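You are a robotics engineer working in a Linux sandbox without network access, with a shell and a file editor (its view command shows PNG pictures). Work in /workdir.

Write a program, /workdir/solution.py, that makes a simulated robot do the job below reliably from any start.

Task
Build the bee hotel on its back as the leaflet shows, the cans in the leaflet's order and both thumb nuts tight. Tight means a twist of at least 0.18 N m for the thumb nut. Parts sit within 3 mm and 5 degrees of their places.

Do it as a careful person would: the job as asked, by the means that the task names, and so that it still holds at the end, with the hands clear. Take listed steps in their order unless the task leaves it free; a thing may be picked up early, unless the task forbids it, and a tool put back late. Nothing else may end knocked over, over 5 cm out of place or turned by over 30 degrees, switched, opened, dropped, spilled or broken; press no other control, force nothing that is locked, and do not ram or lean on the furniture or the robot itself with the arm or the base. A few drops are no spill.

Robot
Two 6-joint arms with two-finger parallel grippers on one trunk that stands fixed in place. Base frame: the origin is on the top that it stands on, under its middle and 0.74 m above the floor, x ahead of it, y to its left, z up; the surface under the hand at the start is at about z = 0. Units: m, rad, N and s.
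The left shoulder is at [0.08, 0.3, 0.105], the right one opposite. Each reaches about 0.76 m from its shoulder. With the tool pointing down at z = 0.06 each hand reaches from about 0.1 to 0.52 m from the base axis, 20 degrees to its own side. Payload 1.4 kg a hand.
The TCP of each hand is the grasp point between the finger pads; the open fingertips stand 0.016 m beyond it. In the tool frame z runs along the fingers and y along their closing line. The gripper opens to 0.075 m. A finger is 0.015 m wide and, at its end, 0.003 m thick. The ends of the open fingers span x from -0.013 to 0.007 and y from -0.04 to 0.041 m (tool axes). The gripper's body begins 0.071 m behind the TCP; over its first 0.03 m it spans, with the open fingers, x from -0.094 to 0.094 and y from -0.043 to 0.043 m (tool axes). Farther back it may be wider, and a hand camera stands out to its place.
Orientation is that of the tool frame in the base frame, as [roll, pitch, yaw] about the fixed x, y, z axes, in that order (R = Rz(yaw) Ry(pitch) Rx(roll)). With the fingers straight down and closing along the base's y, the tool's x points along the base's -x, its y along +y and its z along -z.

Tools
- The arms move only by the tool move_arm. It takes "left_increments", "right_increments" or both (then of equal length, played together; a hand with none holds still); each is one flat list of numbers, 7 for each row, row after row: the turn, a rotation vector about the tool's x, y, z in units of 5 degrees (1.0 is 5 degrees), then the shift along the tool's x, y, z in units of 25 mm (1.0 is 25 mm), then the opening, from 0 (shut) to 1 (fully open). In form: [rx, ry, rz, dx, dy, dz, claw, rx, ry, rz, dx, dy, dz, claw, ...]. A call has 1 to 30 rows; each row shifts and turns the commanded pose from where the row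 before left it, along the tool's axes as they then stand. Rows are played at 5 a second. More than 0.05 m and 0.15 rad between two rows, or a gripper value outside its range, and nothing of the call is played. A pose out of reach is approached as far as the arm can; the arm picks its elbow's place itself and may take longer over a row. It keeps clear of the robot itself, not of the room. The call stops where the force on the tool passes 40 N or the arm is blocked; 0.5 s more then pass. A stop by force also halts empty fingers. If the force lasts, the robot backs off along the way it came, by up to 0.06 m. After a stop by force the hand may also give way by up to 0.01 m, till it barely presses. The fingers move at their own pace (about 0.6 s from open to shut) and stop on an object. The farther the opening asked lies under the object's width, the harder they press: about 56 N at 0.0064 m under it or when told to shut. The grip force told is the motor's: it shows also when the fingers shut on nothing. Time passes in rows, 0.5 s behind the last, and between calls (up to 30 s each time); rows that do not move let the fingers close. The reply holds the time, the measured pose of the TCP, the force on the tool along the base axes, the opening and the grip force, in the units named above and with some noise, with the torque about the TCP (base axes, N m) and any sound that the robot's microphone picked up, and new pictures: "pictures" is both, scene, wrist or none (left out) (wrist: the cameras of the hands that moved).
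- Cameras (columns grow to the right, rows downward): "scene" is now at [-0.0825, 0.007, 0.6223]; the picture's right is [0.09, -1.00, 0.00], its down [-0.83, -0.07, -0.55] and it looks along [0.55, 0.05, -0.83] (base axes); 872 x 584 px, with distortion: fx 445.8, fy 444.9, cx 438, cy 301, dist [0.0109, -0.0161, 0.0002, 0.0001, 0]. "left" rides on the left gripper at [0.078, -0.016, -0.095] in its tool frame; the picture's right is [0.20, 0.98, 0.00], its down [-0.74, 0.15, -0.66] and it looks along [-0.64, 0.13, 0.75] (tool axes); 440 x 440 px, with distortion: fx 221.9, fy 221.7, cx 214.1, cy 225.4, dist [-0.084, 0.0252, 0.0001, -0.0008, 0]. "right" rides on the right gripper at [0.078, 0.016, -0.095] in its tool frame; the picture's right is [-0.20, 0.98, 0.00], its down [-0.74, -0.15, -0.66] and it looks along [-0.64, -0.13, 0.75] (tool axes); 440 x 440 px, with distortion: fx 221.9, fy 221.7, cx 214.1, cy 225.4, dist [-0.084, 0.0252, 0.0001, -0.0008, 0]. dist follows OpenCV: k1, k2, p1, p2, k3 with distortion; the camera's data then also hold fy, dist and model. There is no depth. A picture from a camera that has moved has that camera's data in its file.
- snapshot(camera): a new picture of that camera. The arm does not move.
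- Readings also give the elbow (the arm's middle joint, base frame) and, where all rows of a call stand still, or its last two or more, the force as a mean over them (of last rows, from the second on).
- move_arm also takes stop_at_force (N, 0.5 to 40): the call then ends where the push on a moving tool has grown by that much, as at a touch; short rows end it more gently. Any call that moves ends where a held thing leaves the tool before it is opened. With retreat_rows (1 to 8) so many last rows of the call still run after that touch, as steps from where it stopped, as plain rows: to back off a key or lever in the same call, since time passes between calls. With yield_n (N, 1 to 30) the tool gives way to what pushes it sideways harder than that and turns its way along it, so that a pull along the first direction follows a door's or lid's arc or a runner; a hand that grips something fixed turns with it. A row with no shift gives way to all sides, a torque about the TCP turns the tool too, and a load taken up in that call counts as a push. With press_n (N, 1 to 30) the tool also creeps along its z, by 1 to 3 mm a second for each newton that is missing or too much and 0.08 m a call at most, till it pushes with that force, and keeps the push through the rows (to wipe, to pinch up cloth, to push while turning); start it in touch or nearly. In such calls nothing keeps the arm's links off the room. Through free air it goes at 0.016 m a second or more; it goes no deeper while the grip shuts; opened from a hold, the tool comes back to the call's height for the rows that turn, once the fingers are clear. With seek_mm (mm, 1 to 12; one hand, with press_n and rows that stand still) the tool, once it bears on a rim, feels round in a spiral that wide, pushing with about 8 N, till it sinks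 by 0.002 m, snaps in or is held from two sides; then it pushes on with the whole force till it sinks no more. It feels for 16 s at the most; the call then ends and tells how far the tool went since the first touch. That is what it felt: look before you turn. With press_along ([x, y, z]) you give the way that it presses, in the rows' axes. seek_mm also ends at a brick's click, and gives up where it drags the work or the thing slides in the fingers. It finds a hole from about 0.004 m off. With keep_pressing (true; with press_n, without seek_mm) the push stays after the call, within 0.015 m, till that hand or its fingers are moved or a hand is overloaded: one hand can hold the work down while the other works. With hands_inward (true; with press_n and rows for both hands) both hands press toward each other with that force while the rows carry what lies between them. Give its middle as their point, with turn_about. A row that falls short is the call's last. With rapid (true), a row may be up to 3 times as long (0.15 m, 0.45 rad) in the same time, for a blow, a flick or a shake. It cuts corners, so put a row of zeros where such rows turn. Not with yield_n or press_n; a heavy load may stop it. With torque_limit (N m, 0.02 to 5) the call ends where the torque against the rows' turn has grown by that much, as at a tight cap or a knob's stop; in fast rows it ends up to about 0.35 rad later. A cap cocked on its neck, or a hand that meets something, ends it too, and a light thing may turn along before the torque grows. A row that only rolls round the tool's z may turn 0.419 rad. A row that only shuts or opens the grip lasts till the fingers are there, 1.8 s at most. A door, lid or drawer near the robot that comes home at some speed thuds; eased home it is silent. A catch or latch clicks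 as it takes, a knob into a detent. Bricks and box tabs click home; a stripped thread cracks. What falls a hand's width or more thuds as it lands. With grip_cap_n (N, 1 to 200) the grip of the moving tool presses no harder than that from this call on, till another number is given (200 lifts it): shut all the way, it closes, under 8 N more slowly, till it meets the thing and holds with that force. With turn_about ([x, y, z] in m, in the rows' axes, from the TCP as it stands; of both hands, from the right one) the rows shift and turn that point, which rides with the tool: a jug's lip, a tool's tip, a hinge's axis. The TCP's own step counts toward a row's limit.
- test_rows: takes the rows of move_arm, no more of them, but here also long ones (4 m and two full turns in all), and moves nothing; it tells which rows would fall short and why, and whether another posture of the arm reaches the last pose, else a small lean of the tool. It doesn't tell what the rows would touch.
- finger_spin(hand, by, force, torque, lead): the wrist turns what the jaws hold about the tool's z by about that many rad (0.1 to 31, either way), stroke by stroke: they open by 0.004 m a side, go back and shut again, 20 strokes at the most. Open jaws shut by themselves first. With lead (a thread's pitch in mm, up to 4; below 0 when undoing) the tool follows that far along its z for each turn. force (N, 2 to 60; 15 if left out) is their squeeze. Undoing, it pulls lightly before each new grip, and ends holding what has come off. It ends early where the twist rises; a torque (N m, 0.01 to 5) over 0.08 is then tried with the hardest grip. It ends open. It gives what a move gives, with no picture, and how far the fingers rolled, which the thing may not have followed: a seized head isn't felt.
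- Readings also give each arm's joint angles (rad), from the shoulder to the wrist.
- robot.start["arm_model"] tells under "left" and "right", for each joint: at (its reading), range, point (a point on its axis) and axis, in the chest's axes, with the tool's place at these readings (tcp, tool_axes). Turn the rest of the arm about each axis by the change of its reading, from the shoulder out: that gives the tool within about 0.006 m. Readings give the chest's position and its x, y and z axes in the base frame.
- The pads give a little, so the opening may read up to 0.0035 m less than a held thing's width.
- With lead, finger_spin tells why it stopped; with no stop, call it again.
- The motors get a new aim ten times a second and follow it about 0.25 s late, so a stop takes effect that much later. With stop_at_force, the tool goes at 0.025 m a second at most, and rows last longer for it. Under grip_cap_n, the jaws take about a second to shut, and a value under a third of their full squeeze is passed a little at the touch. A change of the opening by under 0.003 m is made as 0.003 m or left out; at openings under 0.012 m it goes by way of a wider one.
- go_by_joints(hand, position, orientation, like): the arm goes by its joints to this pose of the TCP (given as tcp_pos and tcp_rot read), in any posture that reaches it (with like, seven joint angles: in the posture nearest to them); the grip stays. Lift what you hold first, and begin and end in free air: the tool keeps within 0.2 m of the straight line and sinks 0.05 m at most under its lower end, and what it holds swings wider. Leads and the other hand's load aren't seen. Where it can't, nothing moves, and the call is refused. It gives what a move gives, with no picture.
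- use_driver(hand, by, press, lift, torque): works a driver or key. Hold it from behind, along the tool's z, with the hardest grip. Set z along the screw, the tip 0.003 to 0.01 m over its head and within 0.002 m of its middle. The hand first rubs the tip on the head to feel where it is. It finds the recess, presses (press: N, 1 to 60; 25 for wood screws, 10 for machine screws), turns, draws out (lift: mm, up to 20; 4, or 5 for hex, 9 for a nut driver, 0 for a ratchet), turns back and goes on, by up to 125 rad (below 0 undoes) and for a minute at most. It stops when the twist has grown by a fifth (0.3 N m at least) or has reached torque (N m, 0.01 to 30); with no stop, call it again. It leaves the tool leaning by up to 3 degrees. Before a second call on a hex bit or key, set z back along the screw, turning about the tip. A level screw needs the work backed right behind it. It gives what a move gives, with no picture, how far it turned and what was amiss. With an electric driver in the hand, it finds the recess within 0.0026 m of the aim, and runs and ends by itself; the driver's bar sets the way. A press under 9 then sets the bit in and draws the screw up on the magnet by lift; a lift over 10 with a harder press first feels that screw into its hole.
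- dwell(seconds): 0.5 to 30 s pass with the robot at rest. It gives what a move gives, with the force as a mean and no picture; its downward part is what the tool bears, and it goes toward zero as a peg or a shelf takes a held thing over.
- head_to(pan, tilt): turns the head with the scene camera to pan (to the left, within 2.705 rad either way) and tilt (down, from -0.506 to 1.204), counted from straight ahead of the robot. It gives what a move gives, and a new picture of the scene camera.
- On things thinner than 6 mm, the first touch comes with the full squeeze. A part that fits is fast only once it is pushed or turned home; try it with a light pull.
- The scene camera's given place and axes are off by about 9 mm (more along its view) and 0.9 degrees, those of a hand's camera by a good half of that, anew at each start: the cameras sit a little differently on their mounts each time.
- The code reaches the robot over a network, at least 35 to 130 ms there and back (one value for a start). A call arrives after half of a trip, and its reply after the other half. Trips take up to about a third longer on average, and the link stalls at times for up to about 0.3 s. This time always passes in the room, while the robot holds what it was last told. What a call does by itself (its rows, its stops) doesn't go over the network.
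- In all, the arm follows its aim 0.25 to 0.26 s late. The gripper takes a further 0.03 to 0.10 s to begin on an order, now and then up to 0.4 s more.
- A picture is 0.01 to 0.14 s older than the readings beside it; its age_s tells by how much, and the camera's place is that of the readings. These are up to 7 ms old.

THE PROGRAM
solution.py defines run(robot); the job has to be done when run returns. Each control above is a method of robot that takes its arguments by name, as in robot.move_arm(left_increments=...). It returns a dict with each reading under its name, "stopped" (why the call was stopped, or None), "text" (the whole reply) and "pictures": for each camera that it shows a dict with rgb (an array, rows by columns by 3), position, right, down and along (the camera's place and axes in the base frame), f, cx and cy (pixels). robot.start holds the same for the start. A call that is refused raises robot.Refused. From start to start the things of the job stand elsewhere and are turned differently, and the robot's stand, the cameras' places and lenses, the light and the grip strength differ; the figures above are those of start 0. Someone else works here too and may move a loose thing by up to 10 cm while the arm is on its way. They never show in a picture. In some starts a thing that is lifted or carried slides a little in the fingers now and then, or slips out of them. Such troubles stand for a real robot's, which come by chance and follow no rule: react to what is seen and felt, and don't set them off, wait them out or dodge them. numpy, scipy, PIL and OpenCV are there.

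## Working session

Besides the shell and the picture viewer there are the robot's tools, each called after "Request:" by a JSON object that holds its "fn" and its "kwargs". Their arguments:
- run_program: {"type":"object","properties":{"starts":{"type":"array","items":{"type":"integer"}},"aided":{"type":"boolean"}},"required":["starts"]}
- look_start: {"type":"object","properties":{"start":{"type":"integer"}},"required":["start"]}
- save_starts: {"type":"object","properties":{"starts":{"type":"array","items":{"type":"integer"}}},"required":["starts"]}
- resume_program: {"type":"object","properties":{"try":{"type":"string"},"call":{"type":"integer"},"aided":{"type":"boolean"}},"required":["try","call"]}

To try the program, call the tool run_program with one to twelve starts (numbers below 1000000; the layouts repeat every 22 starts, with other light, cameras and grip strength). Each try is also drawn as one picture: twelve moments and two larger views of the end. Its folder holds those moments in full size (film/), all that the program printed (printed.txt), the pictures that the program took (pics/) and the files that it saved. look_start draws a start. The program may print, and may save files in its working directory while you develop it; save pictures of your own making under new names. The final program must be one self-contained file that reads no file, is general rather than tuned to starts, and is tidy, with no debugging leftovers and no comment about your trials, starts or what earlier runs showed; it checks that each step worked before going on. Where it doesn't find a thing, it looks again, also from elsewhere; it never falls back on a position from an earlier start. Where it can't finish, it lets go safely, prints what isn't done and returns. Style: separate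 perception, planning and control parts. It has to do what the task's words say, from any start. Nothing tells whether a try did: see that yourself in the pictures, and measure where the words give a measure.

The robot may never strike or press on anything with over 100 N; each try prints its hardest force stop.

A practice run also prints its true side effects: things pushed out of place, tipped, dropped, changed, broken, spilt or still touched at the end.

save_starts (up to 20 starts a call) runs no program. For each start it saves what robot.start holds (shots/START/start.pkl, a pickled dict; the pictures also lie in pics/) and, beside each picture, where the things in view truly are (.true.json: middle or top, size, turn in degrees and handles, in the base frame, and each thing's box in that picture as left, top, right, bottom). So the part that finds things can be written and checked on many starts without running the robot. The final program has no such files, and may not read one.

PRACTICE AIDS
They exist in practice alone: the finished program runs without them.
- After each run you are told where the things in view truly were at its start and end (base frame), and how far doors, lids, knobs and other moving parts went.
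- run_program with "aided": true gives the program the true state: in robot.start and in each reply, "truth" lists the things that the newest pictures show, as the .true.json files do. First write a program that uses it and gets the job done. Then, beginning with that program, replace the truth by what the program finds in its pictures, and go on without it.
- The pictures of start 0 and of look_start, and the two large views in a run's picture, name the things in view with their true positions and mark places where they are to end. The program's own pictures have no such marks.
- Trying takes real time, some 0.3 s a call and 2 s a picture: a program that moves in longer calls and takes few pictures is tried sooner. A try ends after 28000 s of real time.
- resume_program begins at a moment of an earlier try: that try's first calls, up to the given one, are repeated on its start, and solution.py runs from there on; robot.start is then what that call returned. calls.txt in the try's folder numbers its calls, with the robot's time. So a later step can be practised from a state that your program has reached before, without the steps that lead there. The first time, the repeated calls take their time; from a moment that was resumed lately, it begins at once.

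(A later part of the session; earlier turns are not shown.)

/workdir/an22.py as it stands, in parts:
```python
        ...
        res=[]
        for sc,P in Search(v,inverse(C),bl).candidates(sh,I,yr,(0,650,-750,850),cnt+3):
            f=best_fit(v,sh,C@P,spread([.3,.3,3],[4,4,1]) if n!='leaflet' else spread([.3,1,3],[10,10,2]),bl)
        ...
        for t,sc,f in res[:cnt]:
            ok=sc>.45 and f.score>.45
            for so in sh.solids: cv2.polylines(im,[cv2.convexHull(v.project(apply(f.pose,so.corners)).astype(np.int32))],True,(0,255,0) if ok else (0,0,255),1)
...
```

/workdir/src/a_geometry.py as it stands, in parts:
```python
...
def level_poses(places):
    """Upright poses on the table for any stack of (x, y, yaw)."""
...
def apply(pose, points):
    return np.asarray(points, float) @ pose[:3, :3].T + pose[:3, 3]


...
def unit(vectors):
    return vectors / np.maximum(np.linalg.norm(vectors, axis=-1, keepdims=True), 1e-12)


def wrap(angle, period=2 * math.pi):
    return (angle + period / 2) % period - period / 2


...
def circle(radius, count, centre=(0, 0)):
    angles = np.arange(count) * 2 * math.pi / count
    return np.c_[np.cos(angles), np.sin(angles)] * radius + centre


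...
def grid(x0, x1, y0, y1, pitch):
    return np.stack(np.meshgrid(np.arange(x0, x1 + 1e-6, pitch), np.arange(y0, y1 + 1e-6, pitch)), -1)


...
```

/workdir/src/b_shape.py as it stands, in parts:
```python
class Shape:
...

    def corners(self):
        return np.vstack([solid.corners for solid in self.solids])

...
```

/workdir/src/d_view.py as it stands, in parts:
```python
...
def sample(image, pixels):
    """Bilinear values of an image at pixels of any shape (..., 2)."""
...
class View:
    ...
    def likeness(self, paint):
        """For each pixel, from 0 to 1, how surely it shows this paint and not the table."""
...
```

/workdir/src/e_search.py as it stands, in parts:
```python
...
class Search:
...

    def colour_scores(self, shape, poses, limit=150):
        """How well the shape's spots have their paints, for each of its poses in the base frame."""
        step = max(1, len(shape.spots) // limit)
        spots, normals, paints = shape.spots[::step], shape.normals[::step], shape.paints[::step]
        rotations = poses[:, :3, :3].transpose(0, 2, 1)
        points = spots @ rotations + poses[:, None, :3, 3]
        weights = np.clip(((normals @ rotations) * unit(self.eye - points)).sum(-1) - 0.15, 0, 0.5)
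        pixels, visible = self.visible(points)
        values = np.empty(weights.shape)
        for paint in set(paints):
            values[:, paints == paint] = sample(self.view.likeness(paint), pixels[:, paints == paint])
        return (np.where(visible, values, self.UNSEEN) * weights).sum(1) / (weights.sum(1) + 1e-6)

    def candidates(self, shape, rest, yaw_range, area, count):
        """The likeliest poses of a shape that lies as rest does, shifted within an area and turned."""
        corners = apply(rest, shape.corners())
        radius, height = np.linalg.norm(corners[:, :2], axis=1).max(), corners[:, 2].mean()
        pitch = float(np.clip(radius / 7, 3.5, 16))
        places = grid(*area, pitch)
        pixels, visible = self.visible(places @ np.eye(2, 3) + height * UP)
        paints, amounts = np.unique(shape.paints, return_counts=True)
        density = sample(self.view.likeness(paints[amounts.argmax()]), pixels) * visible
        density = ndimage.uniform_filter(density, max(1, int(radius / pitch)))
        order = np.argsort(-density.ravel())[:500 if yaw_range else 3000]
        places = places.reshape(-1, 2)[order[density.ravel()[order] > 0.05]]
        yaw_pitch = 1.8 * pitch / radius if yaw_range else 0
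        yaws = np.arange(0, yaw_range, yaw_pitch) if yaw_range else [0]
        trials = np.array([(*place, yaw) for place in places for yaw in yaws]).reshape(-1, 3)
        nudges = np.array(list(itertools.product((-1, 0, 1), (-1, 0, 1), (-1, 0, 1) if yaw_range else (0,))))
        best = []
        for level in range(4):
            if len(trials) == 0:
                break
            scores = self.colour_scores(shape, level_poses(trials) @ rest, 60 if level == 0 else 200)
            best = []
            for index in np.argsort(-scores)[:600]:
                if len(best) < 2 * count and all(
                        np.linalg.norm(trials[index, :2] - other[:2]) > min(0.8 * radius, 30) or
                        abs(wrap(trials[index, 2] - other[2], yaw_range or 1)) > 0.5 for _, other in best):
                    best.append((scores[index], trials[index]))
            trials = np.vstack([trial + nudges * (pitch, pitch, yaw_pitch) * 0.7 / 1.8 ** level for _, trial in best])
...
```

View /workdir/tmp/a.png

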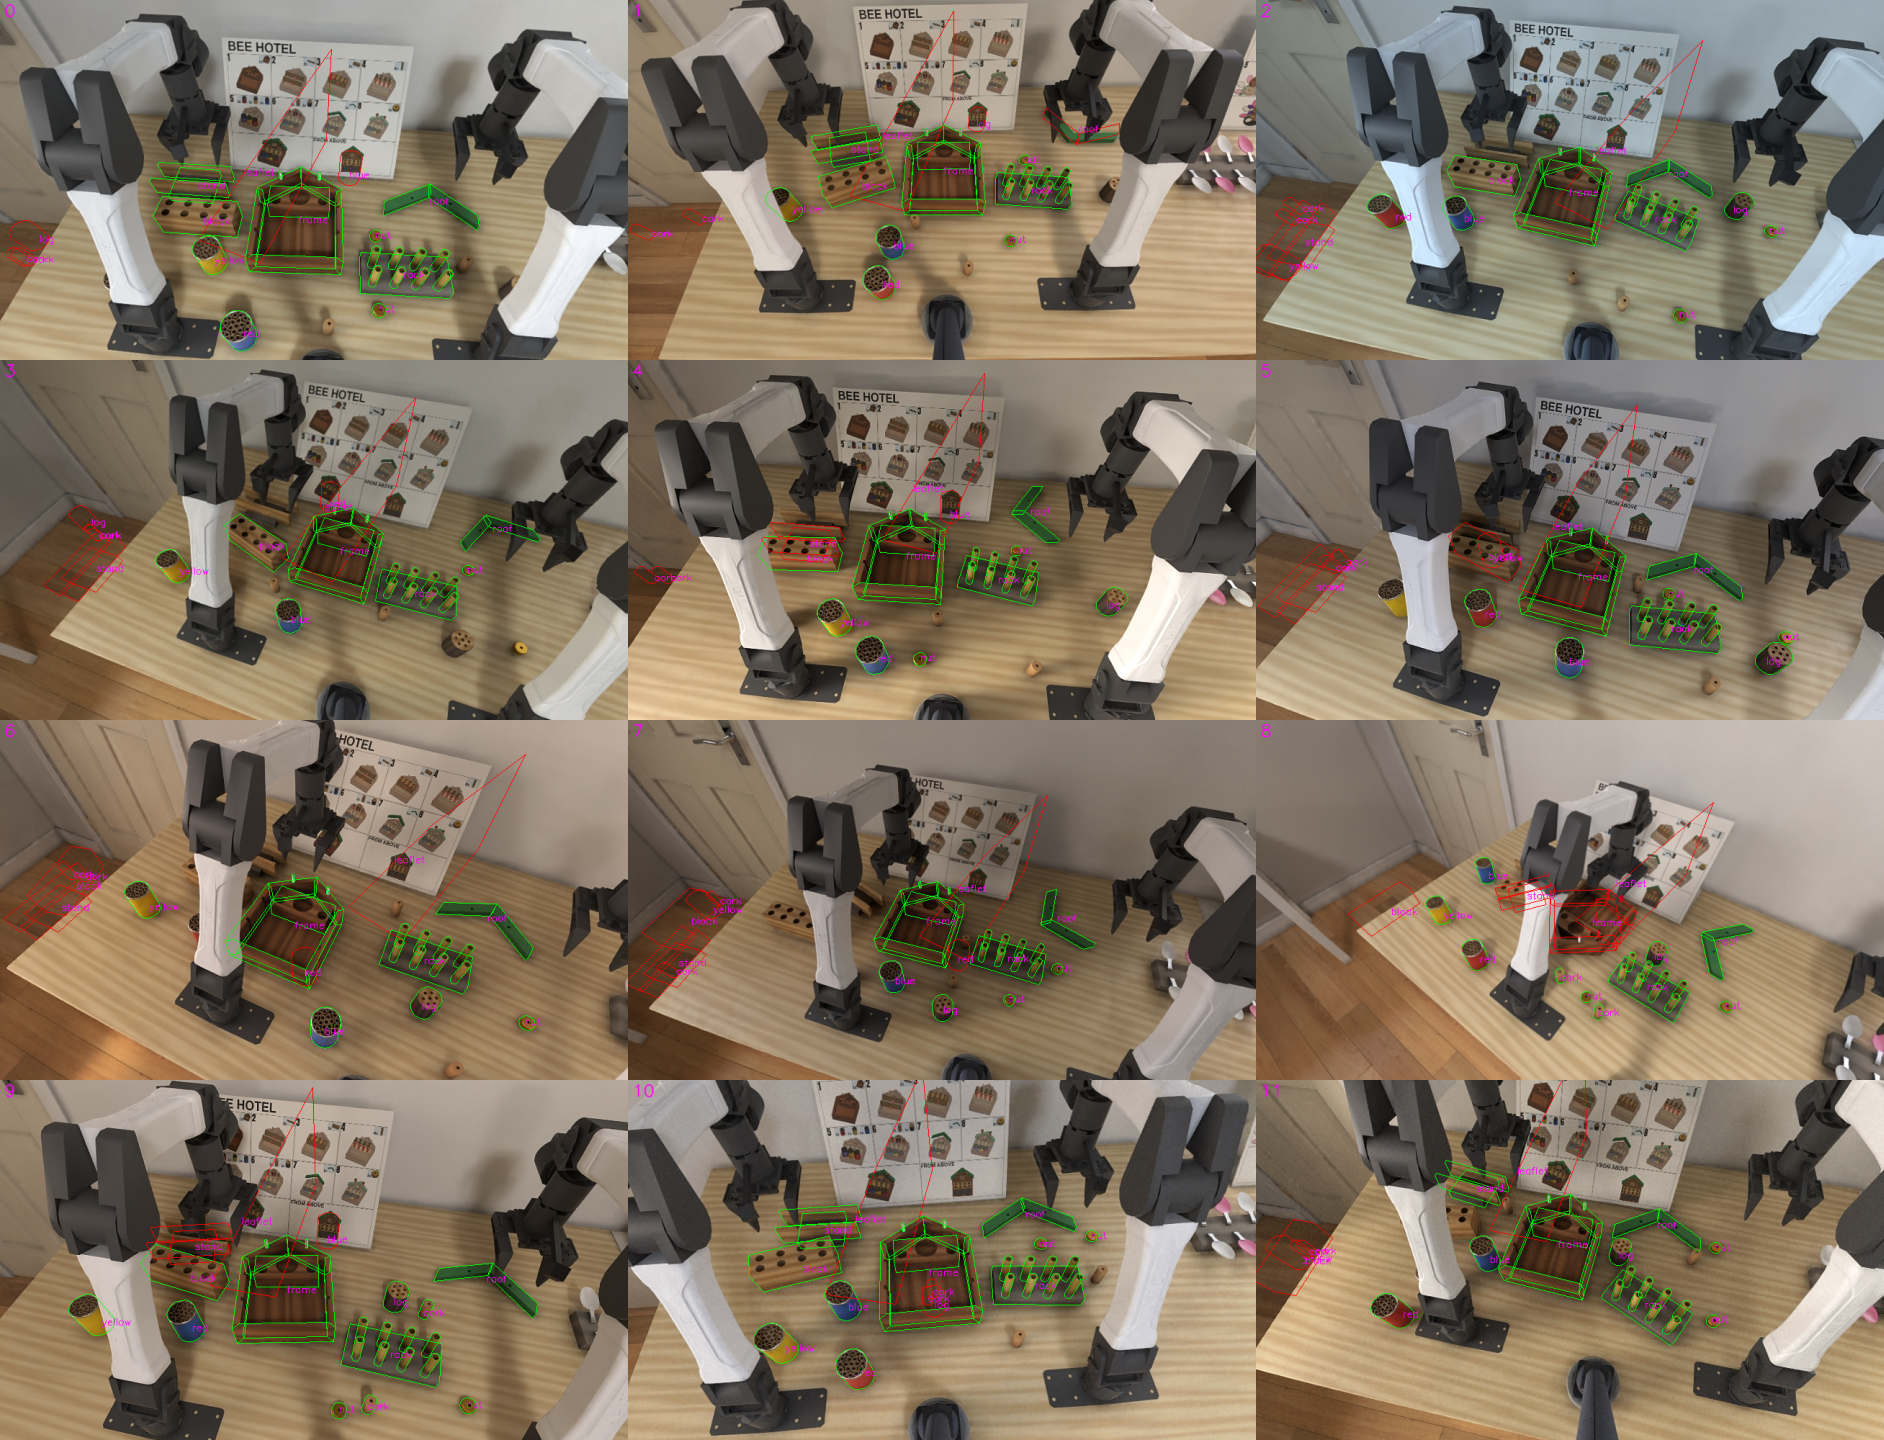

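```bash
cd /workdir; python3 - <<'E'
s=open('src/e_search.py').read()
a=s.index('    def colour_scores'); 
s=s[:a]+'''    def colour_scores(self, shape, poses, limit=150):
        """For each pose in the base frame: how well the spots have their paints, and the surroundings not."""
        step = max(1, len(shape.spots) // limit)
        spots, normals, paints = shape.spots[::step], shape.normals[::step], shape.paints[::step]
        rotations = poses[:, :3, :3].transpose(0, 2, 1)
        points = spots @ rotations + poses[:, None, :3, 3]
        weights = np.clip(((normals @ rotations) * unit(self.eye - points)).sum(-1) - 0.15, 0, 0.5)
        pixels, visible = self.visible(points)
        logs, shares = 0, 1e-6
        for paint in set(paints):
            own = paints == paint
            values = np.where(visible[:, own], sample(self.view.likeness(paint), pixels[:, own]), self.UNSEEN)
            weight = weights[:, own].sum(1) + 1e-6
            logs += np.sqrt(weight) * np.log((values * weights[:, own]).sum(1) / weight + 0.03)
            shares += np.sqrt(weight)
        middle, bearings = pixels.mean(1, keepdims=True), circle(1, 8)
        halo = middle + (1.3 * ((pixels - middle) @ bearings.T).max(1) + 3)[..., None] * bearings
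        return np.exp(logs / shares) * (1 - 0.6 * sample(self.view.likeness(shape.main_paint()), halo).mean(1))

    def candidates(self, shape, rest, yaws, area, count):
        """The likeliest poses of a shape that lies as rest does, within an area and a range of yaws."""
        corners = apply(rest, shape.corners())
        radius, height = np.linalg.norm(corners[:, :2], axis=1).max(), corners[:, 2].mean()
        pitch = float(np.clip(radius / 7, 3.5, 14))
        yaw_pitch = 1.8 * pitch / radius if yaws[1] > yaws[0] else 0
        places = grid(*area, pitch)
        pixels, visible = self.visible(places @ np.eye(2, 3) + (*corners[:, :2].mean(0), height))
        density = sample(self.view.likeness(shape.main_paint()), pixels) * visible
        near, wide = (ndimage.uniform_filter(density, max(1, round(size * radius / pitch))) for size in (1, 3.5))
        order = np.argsort((0.7 * wide - near).ravel())[:600 if yaw_pitch else 3000]
        places = places.reshape(-1, 2)[order[near.ravel()[order] > 0.04]]
        trials = np.array([(*place, yaw) for place in places for yaw in np.arange(yaws[0], yaws[1] + 1e-6, yaw_pitch or 1)])
        nudges = np.array(list(itertools.product((-1, 0, 1), (-1, 0, 1), (-1, 0, 1) if yaw_pitch else (0,))))
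        best = []
        for level in range(4 if len(trials) else 0):
            scores = np.concatenate([self.colour_scores(shape, level_poses(part) @ rest, 200 if level else 50)
                                     for part in np.array_split(trials, 1 + len(trials) // 2000)])
            best = []
            for index in np.argsort(-scores)[:400]:
                if len(best) < 2 * count and all(
                        np.linalg.norm(trials[index, :2] - other[:2]) > min(0.8 * radius, 30) or
                        abs(wrap(trials[index, 2] - other[2], max(yaws[1] - yaws[0], 3))) > 0.5 for _, other in best):
                    best.append((scores[index], trials[index]))
            trials = np.vstack([trial + nudges * (pitch, pitch, yaw_pitch) * 0.7 / 1.8 ** level for _, trial in best])
        return [(score, level_poses(trial) @ rest) for score, trial in best[:count]]
'''
open('src/e_search.py','w').write(s)
s=open('src/b_shape.py').read()
s=s.replace('''    def corners(self):''','''    def main_paint(self):
        paints, amounts = np.unique(self.paints, return_counts=True)
        return paints[amounts.argmax()]

    def corners(self):''')
open('src/b_shape.py','w').write(s)
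s=open('an22.py').read()
s=s.replace("candidates(sh,I,yr,","candidates(sh,I,(0,yr) if n!='leaflet' else (-.6,.6),").replace("ok=sc>.45 and f.score>.45","ok=sc>.35 and f.score>.5")
open('an22.py','w').write(s)
E
python3 an22.py 0 3 5 6 7 8 12 14 16 18 20 21
```

```text
0 5.4s  frame 90/78,75/37 leaflet 65/63,45/24 block 78/82,67/63 rack 63/77,49/55 stand 43/60,41/31 roof 57/86,45/40 red 47/31,45/27 yellow 83/66,46/66 blue 74/75,38/74 log 51/40,48/23 nut 86/71,80/76,48/76 cork 74/77,90/58,67/60
3 5.0s  frame 83/81,73/32 leaflet 62/65,58/12 block 76/81,75/13 rack 73/73,55/59 stand 46/58,46/29 roof 63/89,55/69 red 42/23,41/23 yellow 77/86,48/85 blue 88/68,39/68 log 71/81,51/19 nut 85/83,50/82,47/83 cork 85/67,78/72,72/11
5 5.2s  frame 88/82,76/39 leaflet 62/63,50/28 block 77/83,74/37 rack 70/82,56/59 stand 34/32,33/32 roof 55/87,53/48 red 90/75,57/74 yellow 62/82,45/17 blue 83/80,42/81 log 73/77,50/42 nut 86/78,79/79,49/77 cork 84/67,80/69,63/69
6 5.3s  frame 81/75,74/37 leaflet 55/59,45/24 block 78/10,74/9 rack 77/79,59/53 stand 37/37,36/35 roof 58/92,58/20 red 41/26,43/23 yellow 84/75,45/14 blue 74/70,38/70 log 87/77,56/49 nut 88/82,86/71,44/82 cork 89/72,88/73,69/73
7 4.9s  frame 86/75,79/36 leaflet 52/65,45/27 block 73/7,70/9 rack 79/74,62/55 stand 37/39,36/29 roof 64/80,63/79 red 40/33,44/24 yellow 45/33,45/15 blue 89/70,44/69 log 84/71,56/36 nut 90/78,87/80,50/77 cork 92/72,80/72,66/72
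8 4.4s  frame 71/75,72/33 leaflet 46/23,47/14 block 61/71,63/10 rack 79/72,49/72 stand 33/26,31/23 roof 61/88,59/21 red 94/60,52/60 yellow 92/60,54/56 blue 90/71,54/36 log 87/80,52/80 nut 88/81,85/77,56/82 cork 91/78,92/67,71/78
12 5.2s  frame 92/82,75/32 leaflet 62/64,48/28 block 78/84,64/65 rack 69/76,51/58 stand 36/63,40/24 roof 53/84,46/62 red 88/70,50/27 yellow 46/27,44/21 blue 82/71,41/71 log 50/80,48/49 nut 78/88,73/81,51/88 cork 93/71,73/72,72/71
14 4.7s  frame 55/36,59/28 leaflet 48/15,49/11 block 89/77,76/51 rack 77/71,63/49 stand 44/51,42/27 roof 66/78,66/78 red 91/63,56/55 yellow 89/72,61/37 blue 34/32,30/27 log 94/85,48/85 nut 86/86,89/82,52/41 cork 88/78,87/69,70/70
16 5.2s  frame 88/79,76/41 leaflet 60/60,46/60 block 74/82,67/23 rack 76/79,62/61 stand 41/40,39/36 roof 52/91,52/91 red 89/75,54/75 yellow 44/15,45/11 blue 85/70,43/69 log 80/73,58/38 nut 93/77,88/80,49/79 cork 89/61,82/64,66/24
18 4.6s  frame 83/82,75/33 leaflet 66/70,43/37 block 80/85,65/54 rack 59/72,48/61 stand 49/64,39/27 roof 54/87,50/66 red 77/69,49/28 yellow 83/78,47/19 blue 83/73,39/73 log 52/25,50/26 nut 45/84,43/43,43/30 cork 68/71,69/50,62/40
20 4.6s  frame 84/79,71/20 leaflet 61/67,45/38 block 71/14,71/13 rack 74/75,55/54 stand 36/47,36/35 roof 53/72,57/42 red 42/23,46/19 yellow 47/38,45/25 blue 89/78,53/75 log 62/40,52/46 nut 92/86,89/85,53/45 cork 83/71,82/64,69/43
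21 4.6s  frame 90/76,73/35 leaflet 64/63,47/63 block 81/82,59/25 rack 44/70,41/54 stand 43/63,39/33 roof 66/86,56/61 red 74/86,53/85 yellow 84/72,47/21 blue 87/75,45/32 log 82/84,52/19 nut 40/31,39/28,39/27 cork 75/73,69/66,62/37
```

```bash
cd /workdir; ls -la . src; wc -l src/*; cat src/a_geometry.py src/b_shape.py
```

```text
.:
total 168
drwxr-xr-x  9 agent agent 4096 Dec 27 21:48 .
drwxr-xr-x 22 root  root  4096 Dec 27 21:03 ..
drwxr-xr-x  2 agent agent 4096 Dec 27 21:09 __pycache__
-rw-r--r--  1 agent agent  986 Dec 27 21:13 an1.py
-rw-r--r--  1 agent agent 1104 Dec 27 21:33 an10.py
-rw-r--r--  1 agent agent  655 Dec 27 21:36 an11.py
-rw-r--r--  1 agent agent 3558 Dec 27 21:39 an12.py
-rw-r--r--  1 agent agent  521 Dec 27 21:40 an13.py
-rw-r--r--  1 agent agent  380 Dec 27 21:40 an14.py
-rw-r--r--  1 agent agent  887 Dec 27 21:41 an15.py
-rw-r--r--  1 agent agent 2208 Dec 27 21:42 an16.py
-rw-r--r--  1 agent agent 3872 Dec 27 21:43 an17.py
-rw-r--r--  1 agent agent  808 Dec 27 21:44 an18.py
-rw-r--r--  1 agent agent 2133 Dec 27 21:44 an19.py
-rw-r--r--  1 agent agent 2233 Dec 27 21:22 an2.py
-rw-r--r--  1 agent agent 3436 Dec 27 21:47 an20.py
-rw-r--r--  1 agent agent 1534 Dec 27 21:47 an21.py
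-rw-r--r--  1 agent agent 1844 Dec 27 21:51 an22.py
-rw-r--r--  1 agent agent  608 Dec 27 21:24 an3.py
-rw-r--r--  1 agent agent 1821 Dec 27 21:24 an4.py
-rw-r--r--  1 agent agent 3226 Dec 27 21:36 an5.py
-rw-r--r--  1 agent agent 2081 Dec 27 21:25 an6.py
-rw-r--r--  1 agent agent 1577 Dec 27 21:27 an7.py
-rw-r--r--  1 agent agent 1900 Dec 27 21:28 an8.py
-rw-r--r--  1 agent agent 3197 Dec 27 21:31 an9.py
-rw-r--r--  1 agent agent 3017 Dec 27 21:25 ba.py
-rw-r--r--  1 agent agent 1002 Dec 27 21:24 dev.py
-rw-r--r--  1 agent agent 2050 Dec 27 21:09 kin.py
-rw-r--r--  1 agent agent 2155 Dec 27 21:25 models_dev.py
-rw-r--r--  1 agent agent  824 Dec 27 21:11 mont.py
-rw-r--r--  1 agent agent 3579 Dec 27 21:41 mv.py
-rw-r--r--  1 agent agent  968 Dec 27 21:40 ortho.py
drwxr-xr-x  2 agent agent 4096 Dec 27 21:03 pics
drwxr-xr-x  9 agent agent 4096 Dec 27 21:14 runs
drwxr-xr-x 24 agent agent 4096 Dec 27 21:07 shots
-rw-r--r--  1 agent agent 2438 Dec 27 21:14 solution.py
drwxr-xr-x  2 agent agent 4096 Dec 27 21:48 src
drwxr-xr-x  3 agent agent 4096 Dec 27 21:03 start0
-rw-r--r--  1 agent agent  431 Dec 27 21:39 t1.py
-rw-r--r--  1 agent agent  766 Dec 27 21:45 t2.py
drwxr-xr-x  2 agent agent 4096 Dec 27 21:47 tmp
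-rw-r--r--  1 agent agent  762 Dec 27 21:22 zoom.py

src:
total 68
drwxr-xr-x 2 agent agent  4096 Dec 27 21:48 .
drwxr-xr-x 9 agent agent  4096 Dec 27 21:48 ..
-rw-r--r-- 1 agent agent  4303 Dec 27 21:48 a_geometry.py
-rw-r--r-- 1 agent agent  6363 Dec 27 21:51 b_shape.py
-rw-r--r-- 1 agent agent  7913 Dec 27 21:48 b_things.py
-rw-r--r-- 1 agent agent  4617 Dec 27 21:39 c_linkage.py
-rw-r--r-- 1 agent agent 12210 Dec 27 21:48 d_view.py
-rw-r--r-- 1 agent agent  5130 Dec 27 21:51 e_search.py
-rw-r--r-- 1 agent agent  6990 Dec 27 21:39 f_world.py
  139 src/a_geometry.py
  113 src/b_shape.py
  177 src/b_things.py
   78 src/c_linkage.py
  223 src/d_view.py
   79 src/e_search.py
  153 src/f_world.py
  962 total
import functools
import itertools
import math
from dataclasses import dataclass

import cv2
import numpy as np
from scipy import ndimage
from scipy.spatial import ConvexHull
from scipy.spatial.transform import Rotation

# ======================================================================================
# Geometry. Lengths are in mm and angles in rad; a pose is a 4 x 4 matrix, and a twist
# is a small change of a pose in its own axes: three turns, then three shifts.
# ======================================================================================

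DEG = math.pi / 180
UP = np.array([0.0, 0.0, 1.0])


def turn(vector):
    return cv2.Rodrigues(np.asarray(vector, float))[0]


def turn_vector(matrix):
    return Rotation.from_matrix(matrix).as_rotvec()


def pose_of(rotation=None, place=(0, 0, 0)):
    pose = np.eye(4)
    if rotation is not None:
        pose[:3, :3] = rotation
    pose[:3, 3] = place
    return pose


def level_pose(x, y, z=0.0, yaw=0.0):
    return pose_of(turn([0, 0, yaw]), (x, y, z))


def level_poses(places):
    """Upright poses on the table for any stack of (x, y, yaw)."""
    x, y, yaw = np.moveaxis(np.asarray(places, float), -1, 0)
    poses = np.tile(np.eye(4), x.shape + (1, 1))
    poses[..., 0, 0], poses[..., 0, 1], poses[..., 0, 3] = np.cos(yaw), -np.sin(yaw), x
    poses[..., 1, 0], poses[..., 1, 1], poses[..., 1, 3] = np.sin(yaw), np.cos(yaw), y
    return poses


def inverse(pose):
    return pose_of(pose[:3, :3].T, -pose[:3, :3].T @ pose[:3, 3])


def apply(pose, points):
    return np.asarray(points, float) @ pose[:3, :3].T + pose[:3, 3]


def shifted(pose, shift):
    return pose_of(pose[:3, :3], pose[:3, 3] + shift)


def twisted(pose, twist):
    return pose @ pose_of(turn(twist[:3]), twist[3:])


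def twist_between(start, end):
    step = inverse(start) @ end
    return np.r_[turn_vector(step[:3, :3]), step[:3, 3]]


def skew(v):
    return np.array([[0, -v[2], v[1]], [v[2], 0, -v[0]], [-v[1], v[0], 0]])


def adjoint(pose):
    """Carries a twist from a child's axes to its parent's; pose is the child in the parent."""
    rotation = pose[:3, :3]
    return np.block([[rotation, np.zeros((3, 3))], [skew(pose[:3, 3]) @ rotation, rotation]])


def unit(vectors):
    return vectors / np.maximum(np.linalg.norm(vectors, axis=-1, keepdims=True), 1e-12)


def wrap(angle, period=2 * math.pi):
    return (angle + period / 2) % period - period / 2


def yaw_of(pose):
    return math.atan2(pose[1, 0], pose[0, 0])


def lean_of(pose):
    return math.acos(min(1.0, max(-1.0, pose[2, 2])))


def circle(radius, count, centre=(0, 0)):
    angles = np.arange(count) * 2 * math.pi / count
    return np.c_[np.cos(angles), np.sin(angles)] * radius + centre


def rectangle(x0, x1, y0, y1):
    return np.array([(x0, y0), (x1, y0), (x1, y1), (x0, y1)], float)


def grid(x0, x1, y0, y1, pitch):
    return np.stack(np.meshgrid(np.arange(x0, x1 + 1e-6, pitch), np.arange(y0, y1 + 1e-6, pitch)), -1)


def at_height(outline, z):
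    outline = np.asarray(outline, float).reshape(-1, 2)
    return np.c_[outline, np.full(len(outline), float(z))]


class Solid:
    """A convex body, given by its corners."""

    def __init__(self, corners):
        self.corners = np.asarray(corners, float)
        self.planes = np.unique(ConvexHull(self.corners).equations.round(5), axis=0)
        self.centre = (self.corners.min(0) + self.corners.max(0)) / 2
        self.radius = np.linalg.norm(self.corners - self.centre, axis=1).max()

    @classmethod
    def prism(cls, outline, bottom, top):
        return cls(np.vstack([at_height(outline, bottom), at_height(outline, top)]))

    def distance(self, points):
        """A lower bound of the distance to each point; below zero inside."""
        return (points @ self.planes[:, :3].T + self.planes[:, 3]).max(-1)

    def hides(self, eye, points, margin):
        """Whether the body, grown by margin, lies between the eye and each point."""
        gap = self.planes[:, :3] @ eye + self.planes[:, 3] - margin
        rate = (points - eye) @ self.planes[:, :3].T
        reach = -gap / np.where(np.abs(rate) < 1e-9, 1e-9, rate)
        enter = np.where(rate < 0, reach, 0).max(1)
        leave = np.where(rate >= 0, reach, 1).min(1)
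        return np.maximum(enter, 0) < np.minimum(leave, 1)


class Shape:
    """The model of a thing: convex solids, and the edges and coloured spots that a camera sees on it."""

    def __init__(self):
        self.solids, self.rods, self.strokes = [], [], []
        self.spots, self.normals, self.paints = np.zeros((0, 3)), np.zeros((0, 3)), np.zeros(0, str)

    def add_spots(self, points, normals, paint):
        points = np.reshape(points, (-1, 3))
        self.spots = np.vstack([self.spots, points])
        self.normals = np.vstack([self.normals, np.broadcast_to(normals, points.shape)])
        self.paints = np.r_[self.paints, [paint] * len(points)]

    def keep_spots(self, keep):
        self.spots, self.normals, self.paints = self.spots[keep], self.normals[keep], self.paints[keep]

    def add_line(self, start, end, weight=1.0):
        start, end = np.asarray(start, float), np.asarray(end, float)
        count = max(2, min(20, int(np.linalg.norm(end - start) / 4)))
        points = start + np.outer((np.arange(count) + 1) / (count + 1), end - start)
        self.strokes.append((points, np.tile(unit(end - start), (count, 1)), weight, 0))

    def add_path(self, corners, z, weight=1.0):
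        corners = at_height(corners, z)
        for start, end in zip(corners, corners[1:]):
            self.add_line(start, end, weight)

    def add_ring(self, centre, radius, z, weight=1.0, dark=0):
        """dark is 1 for a hole seen from above and -1 for one seen from below."""
        spokes = circle(1, 12 if radius < 4.5 else 20 if radius < 15 else 36)
        tangents = at_height(spokes @ [[0, 1], [-1, 0]], 0)
        self.strokes.append((at_height(spokes * radius + centre, z), tangents, weight, dark))

    def add_hole(self, centre, radius, z, paint="hole"):
        self.add_ring(centre, radius, z, dark=1)
        self.keep_spots(np.linalg.norm(self.spots - (*centre, z), axis=1) > radius + 1.5)
        self.add_spots(at_height(circle(radius * 0.35, 3, centre), z), UP, paint)

    def add_slab(self, outline, bottom, top, paint, pitch=20):
        """A prism with coloured spots, but without edges. The outline runs anticlockwise."""
        outline = np.asarray(outline, float)
        self.solids.append(Solid.prism(outline, bottom, top))
        centre = outline.mean(0)
        for start, end in zip(outline, np.roll(outline, -1, 0)):
            count = max(1, int(np.linalg.norm(end - start) / pitch))
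            along = start + np.outer((np.arange(count) + 0.5) / count, end - start)
            outward = unit(end - start) @ [[0, -1], [1, 0]]
            self.add_spots(at_height(along - outward * min(4, (start - centre) @ outward), top), UP, paint)
            for share in (0.3, 0.75):
                self.add_spots(at_height(along, bottom + (top - bottom) * share), (*outward, 0), paint)

    def add_walls(self, outline, bottom, top, foot_weight=0.3):
        """The edges of a prism."""
        self.add_path([*outline, outline[0]], top)
        self.add_path([*outline, outline[0]], bottom, foot_weight)
        for x, y in outline:
            self.add_line((x, y, bottom), (x, y, top))

    def add_box(self, depth, length, height, paint, foot=0.0, foot_weight=0.3, pitch=20):
        outline = rectangle(-depth / 2, depth / 2, -length / 2, length / 2)
        self.add_slab(outline, 0, height, paint, pitch)
        self.add_walls(outline, foot, height, foot_weight)

    def add_rod(self, radius, bottom, top, paint, end_paint=None, centre=(0, 0), end_weights=(0.6, 1.0)):
        self.solids.append(Solid.prism(circle(radius, 16, centre), bottom, top))
        self.rods.append((np.asarray(centre, float), radius, bottom, top))
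        for z, weight in zip((bottom, top), end_weights):
            if weight:
                self.add_ring(centre, radius, z, weight)
        if paint:
            for share in np.linspace(0.15, 0.85, 3) if top - bottom > 20 else [0.5]:
                self.add_spots(at_height(circle(radius, 12, centre), bottom + (top - bottom) * share),
                               at_height(circle(1, 12), 0), paint)
            self.add_spots(at_height(circle(radius * 0.78, 10, centre), top), UP, end_paint or paint)

    def with_contents(self, contents):
        """This shape together with others, given as (shape, pose in it), for searching."""
        whole = Shape()
        for shape, pose in [(self, np.eye(4)), *contents]:
            whole.solids += [Solid(apply(pose, solid.corners)) for solid in shape.solids]
            whole.rods += [(apply(pose, (*centre, 0))[:2], radius, bottom + pose[2, 3], top + pose[2, 3])
                           for centre, radius, bottom, top in shape.rods]
            whole.strokes += [(apply(pose, points), tangents @ pose[:3, :3].T, weight, dark)
                              for points, tangents, weight, dark in shape.strokes]
            whole.spots = np.vstack([whole.spots, apply(pose, shape.spots)])
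            whole.normals = np.vstack([whole.normals, shape.normals @ pose[:3, :3].T])
            whole.paints = np.r_[whole.paints, shape.paints]
        return whole

    def main_paint(self):
        paints, amounts = np.unique(self.paints, return_counts=True)
        return paints[amounts.argmax()]

    def corners(self):
        return np.vstack([solid.corners for solid in self.solids])

    def edges(self, eye):
        """Points, tangents, weights, dark sides and stroke numbers of all edges, seen from eye."""
        strokes = list(self.strokes)
        for centre, radius, bottom, top in self.rods:
            away = eye[:2] - centre
            half = math.acos(min(1.0, radius / max(np.linalg.norm(away), 1e-6)))
            count = max(3, int((top - bottom) / 4))
            heights = bottom + (top - bottom) * (np.arange(count) + 1) / (count + 1)
            for angle in math.atan2(away[1], away[0]) + np.array([-half, half]):
                rim = centre + radius * np.array([math.cos(angle), math.sin(angle)])
                strokes.append((np.c_[np.tile(rim, (count, 1)), heights], np.tile(UP, (count, 1)), 1.0, 0))
        sizes = [len(stroke[0]) for stroke in strokes]
        return (np.vstack([stroke[0] for stroke in strokes]), np.vstack([stroke[1] for stroke in strokes]),
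                np.repeat([stroke[2] for stroke in strokes], sizes),
                np.repeat([stroke[3] for stroke in strokes], sizes), np.repeat(np.arange(len(strokes)), sizes))
```

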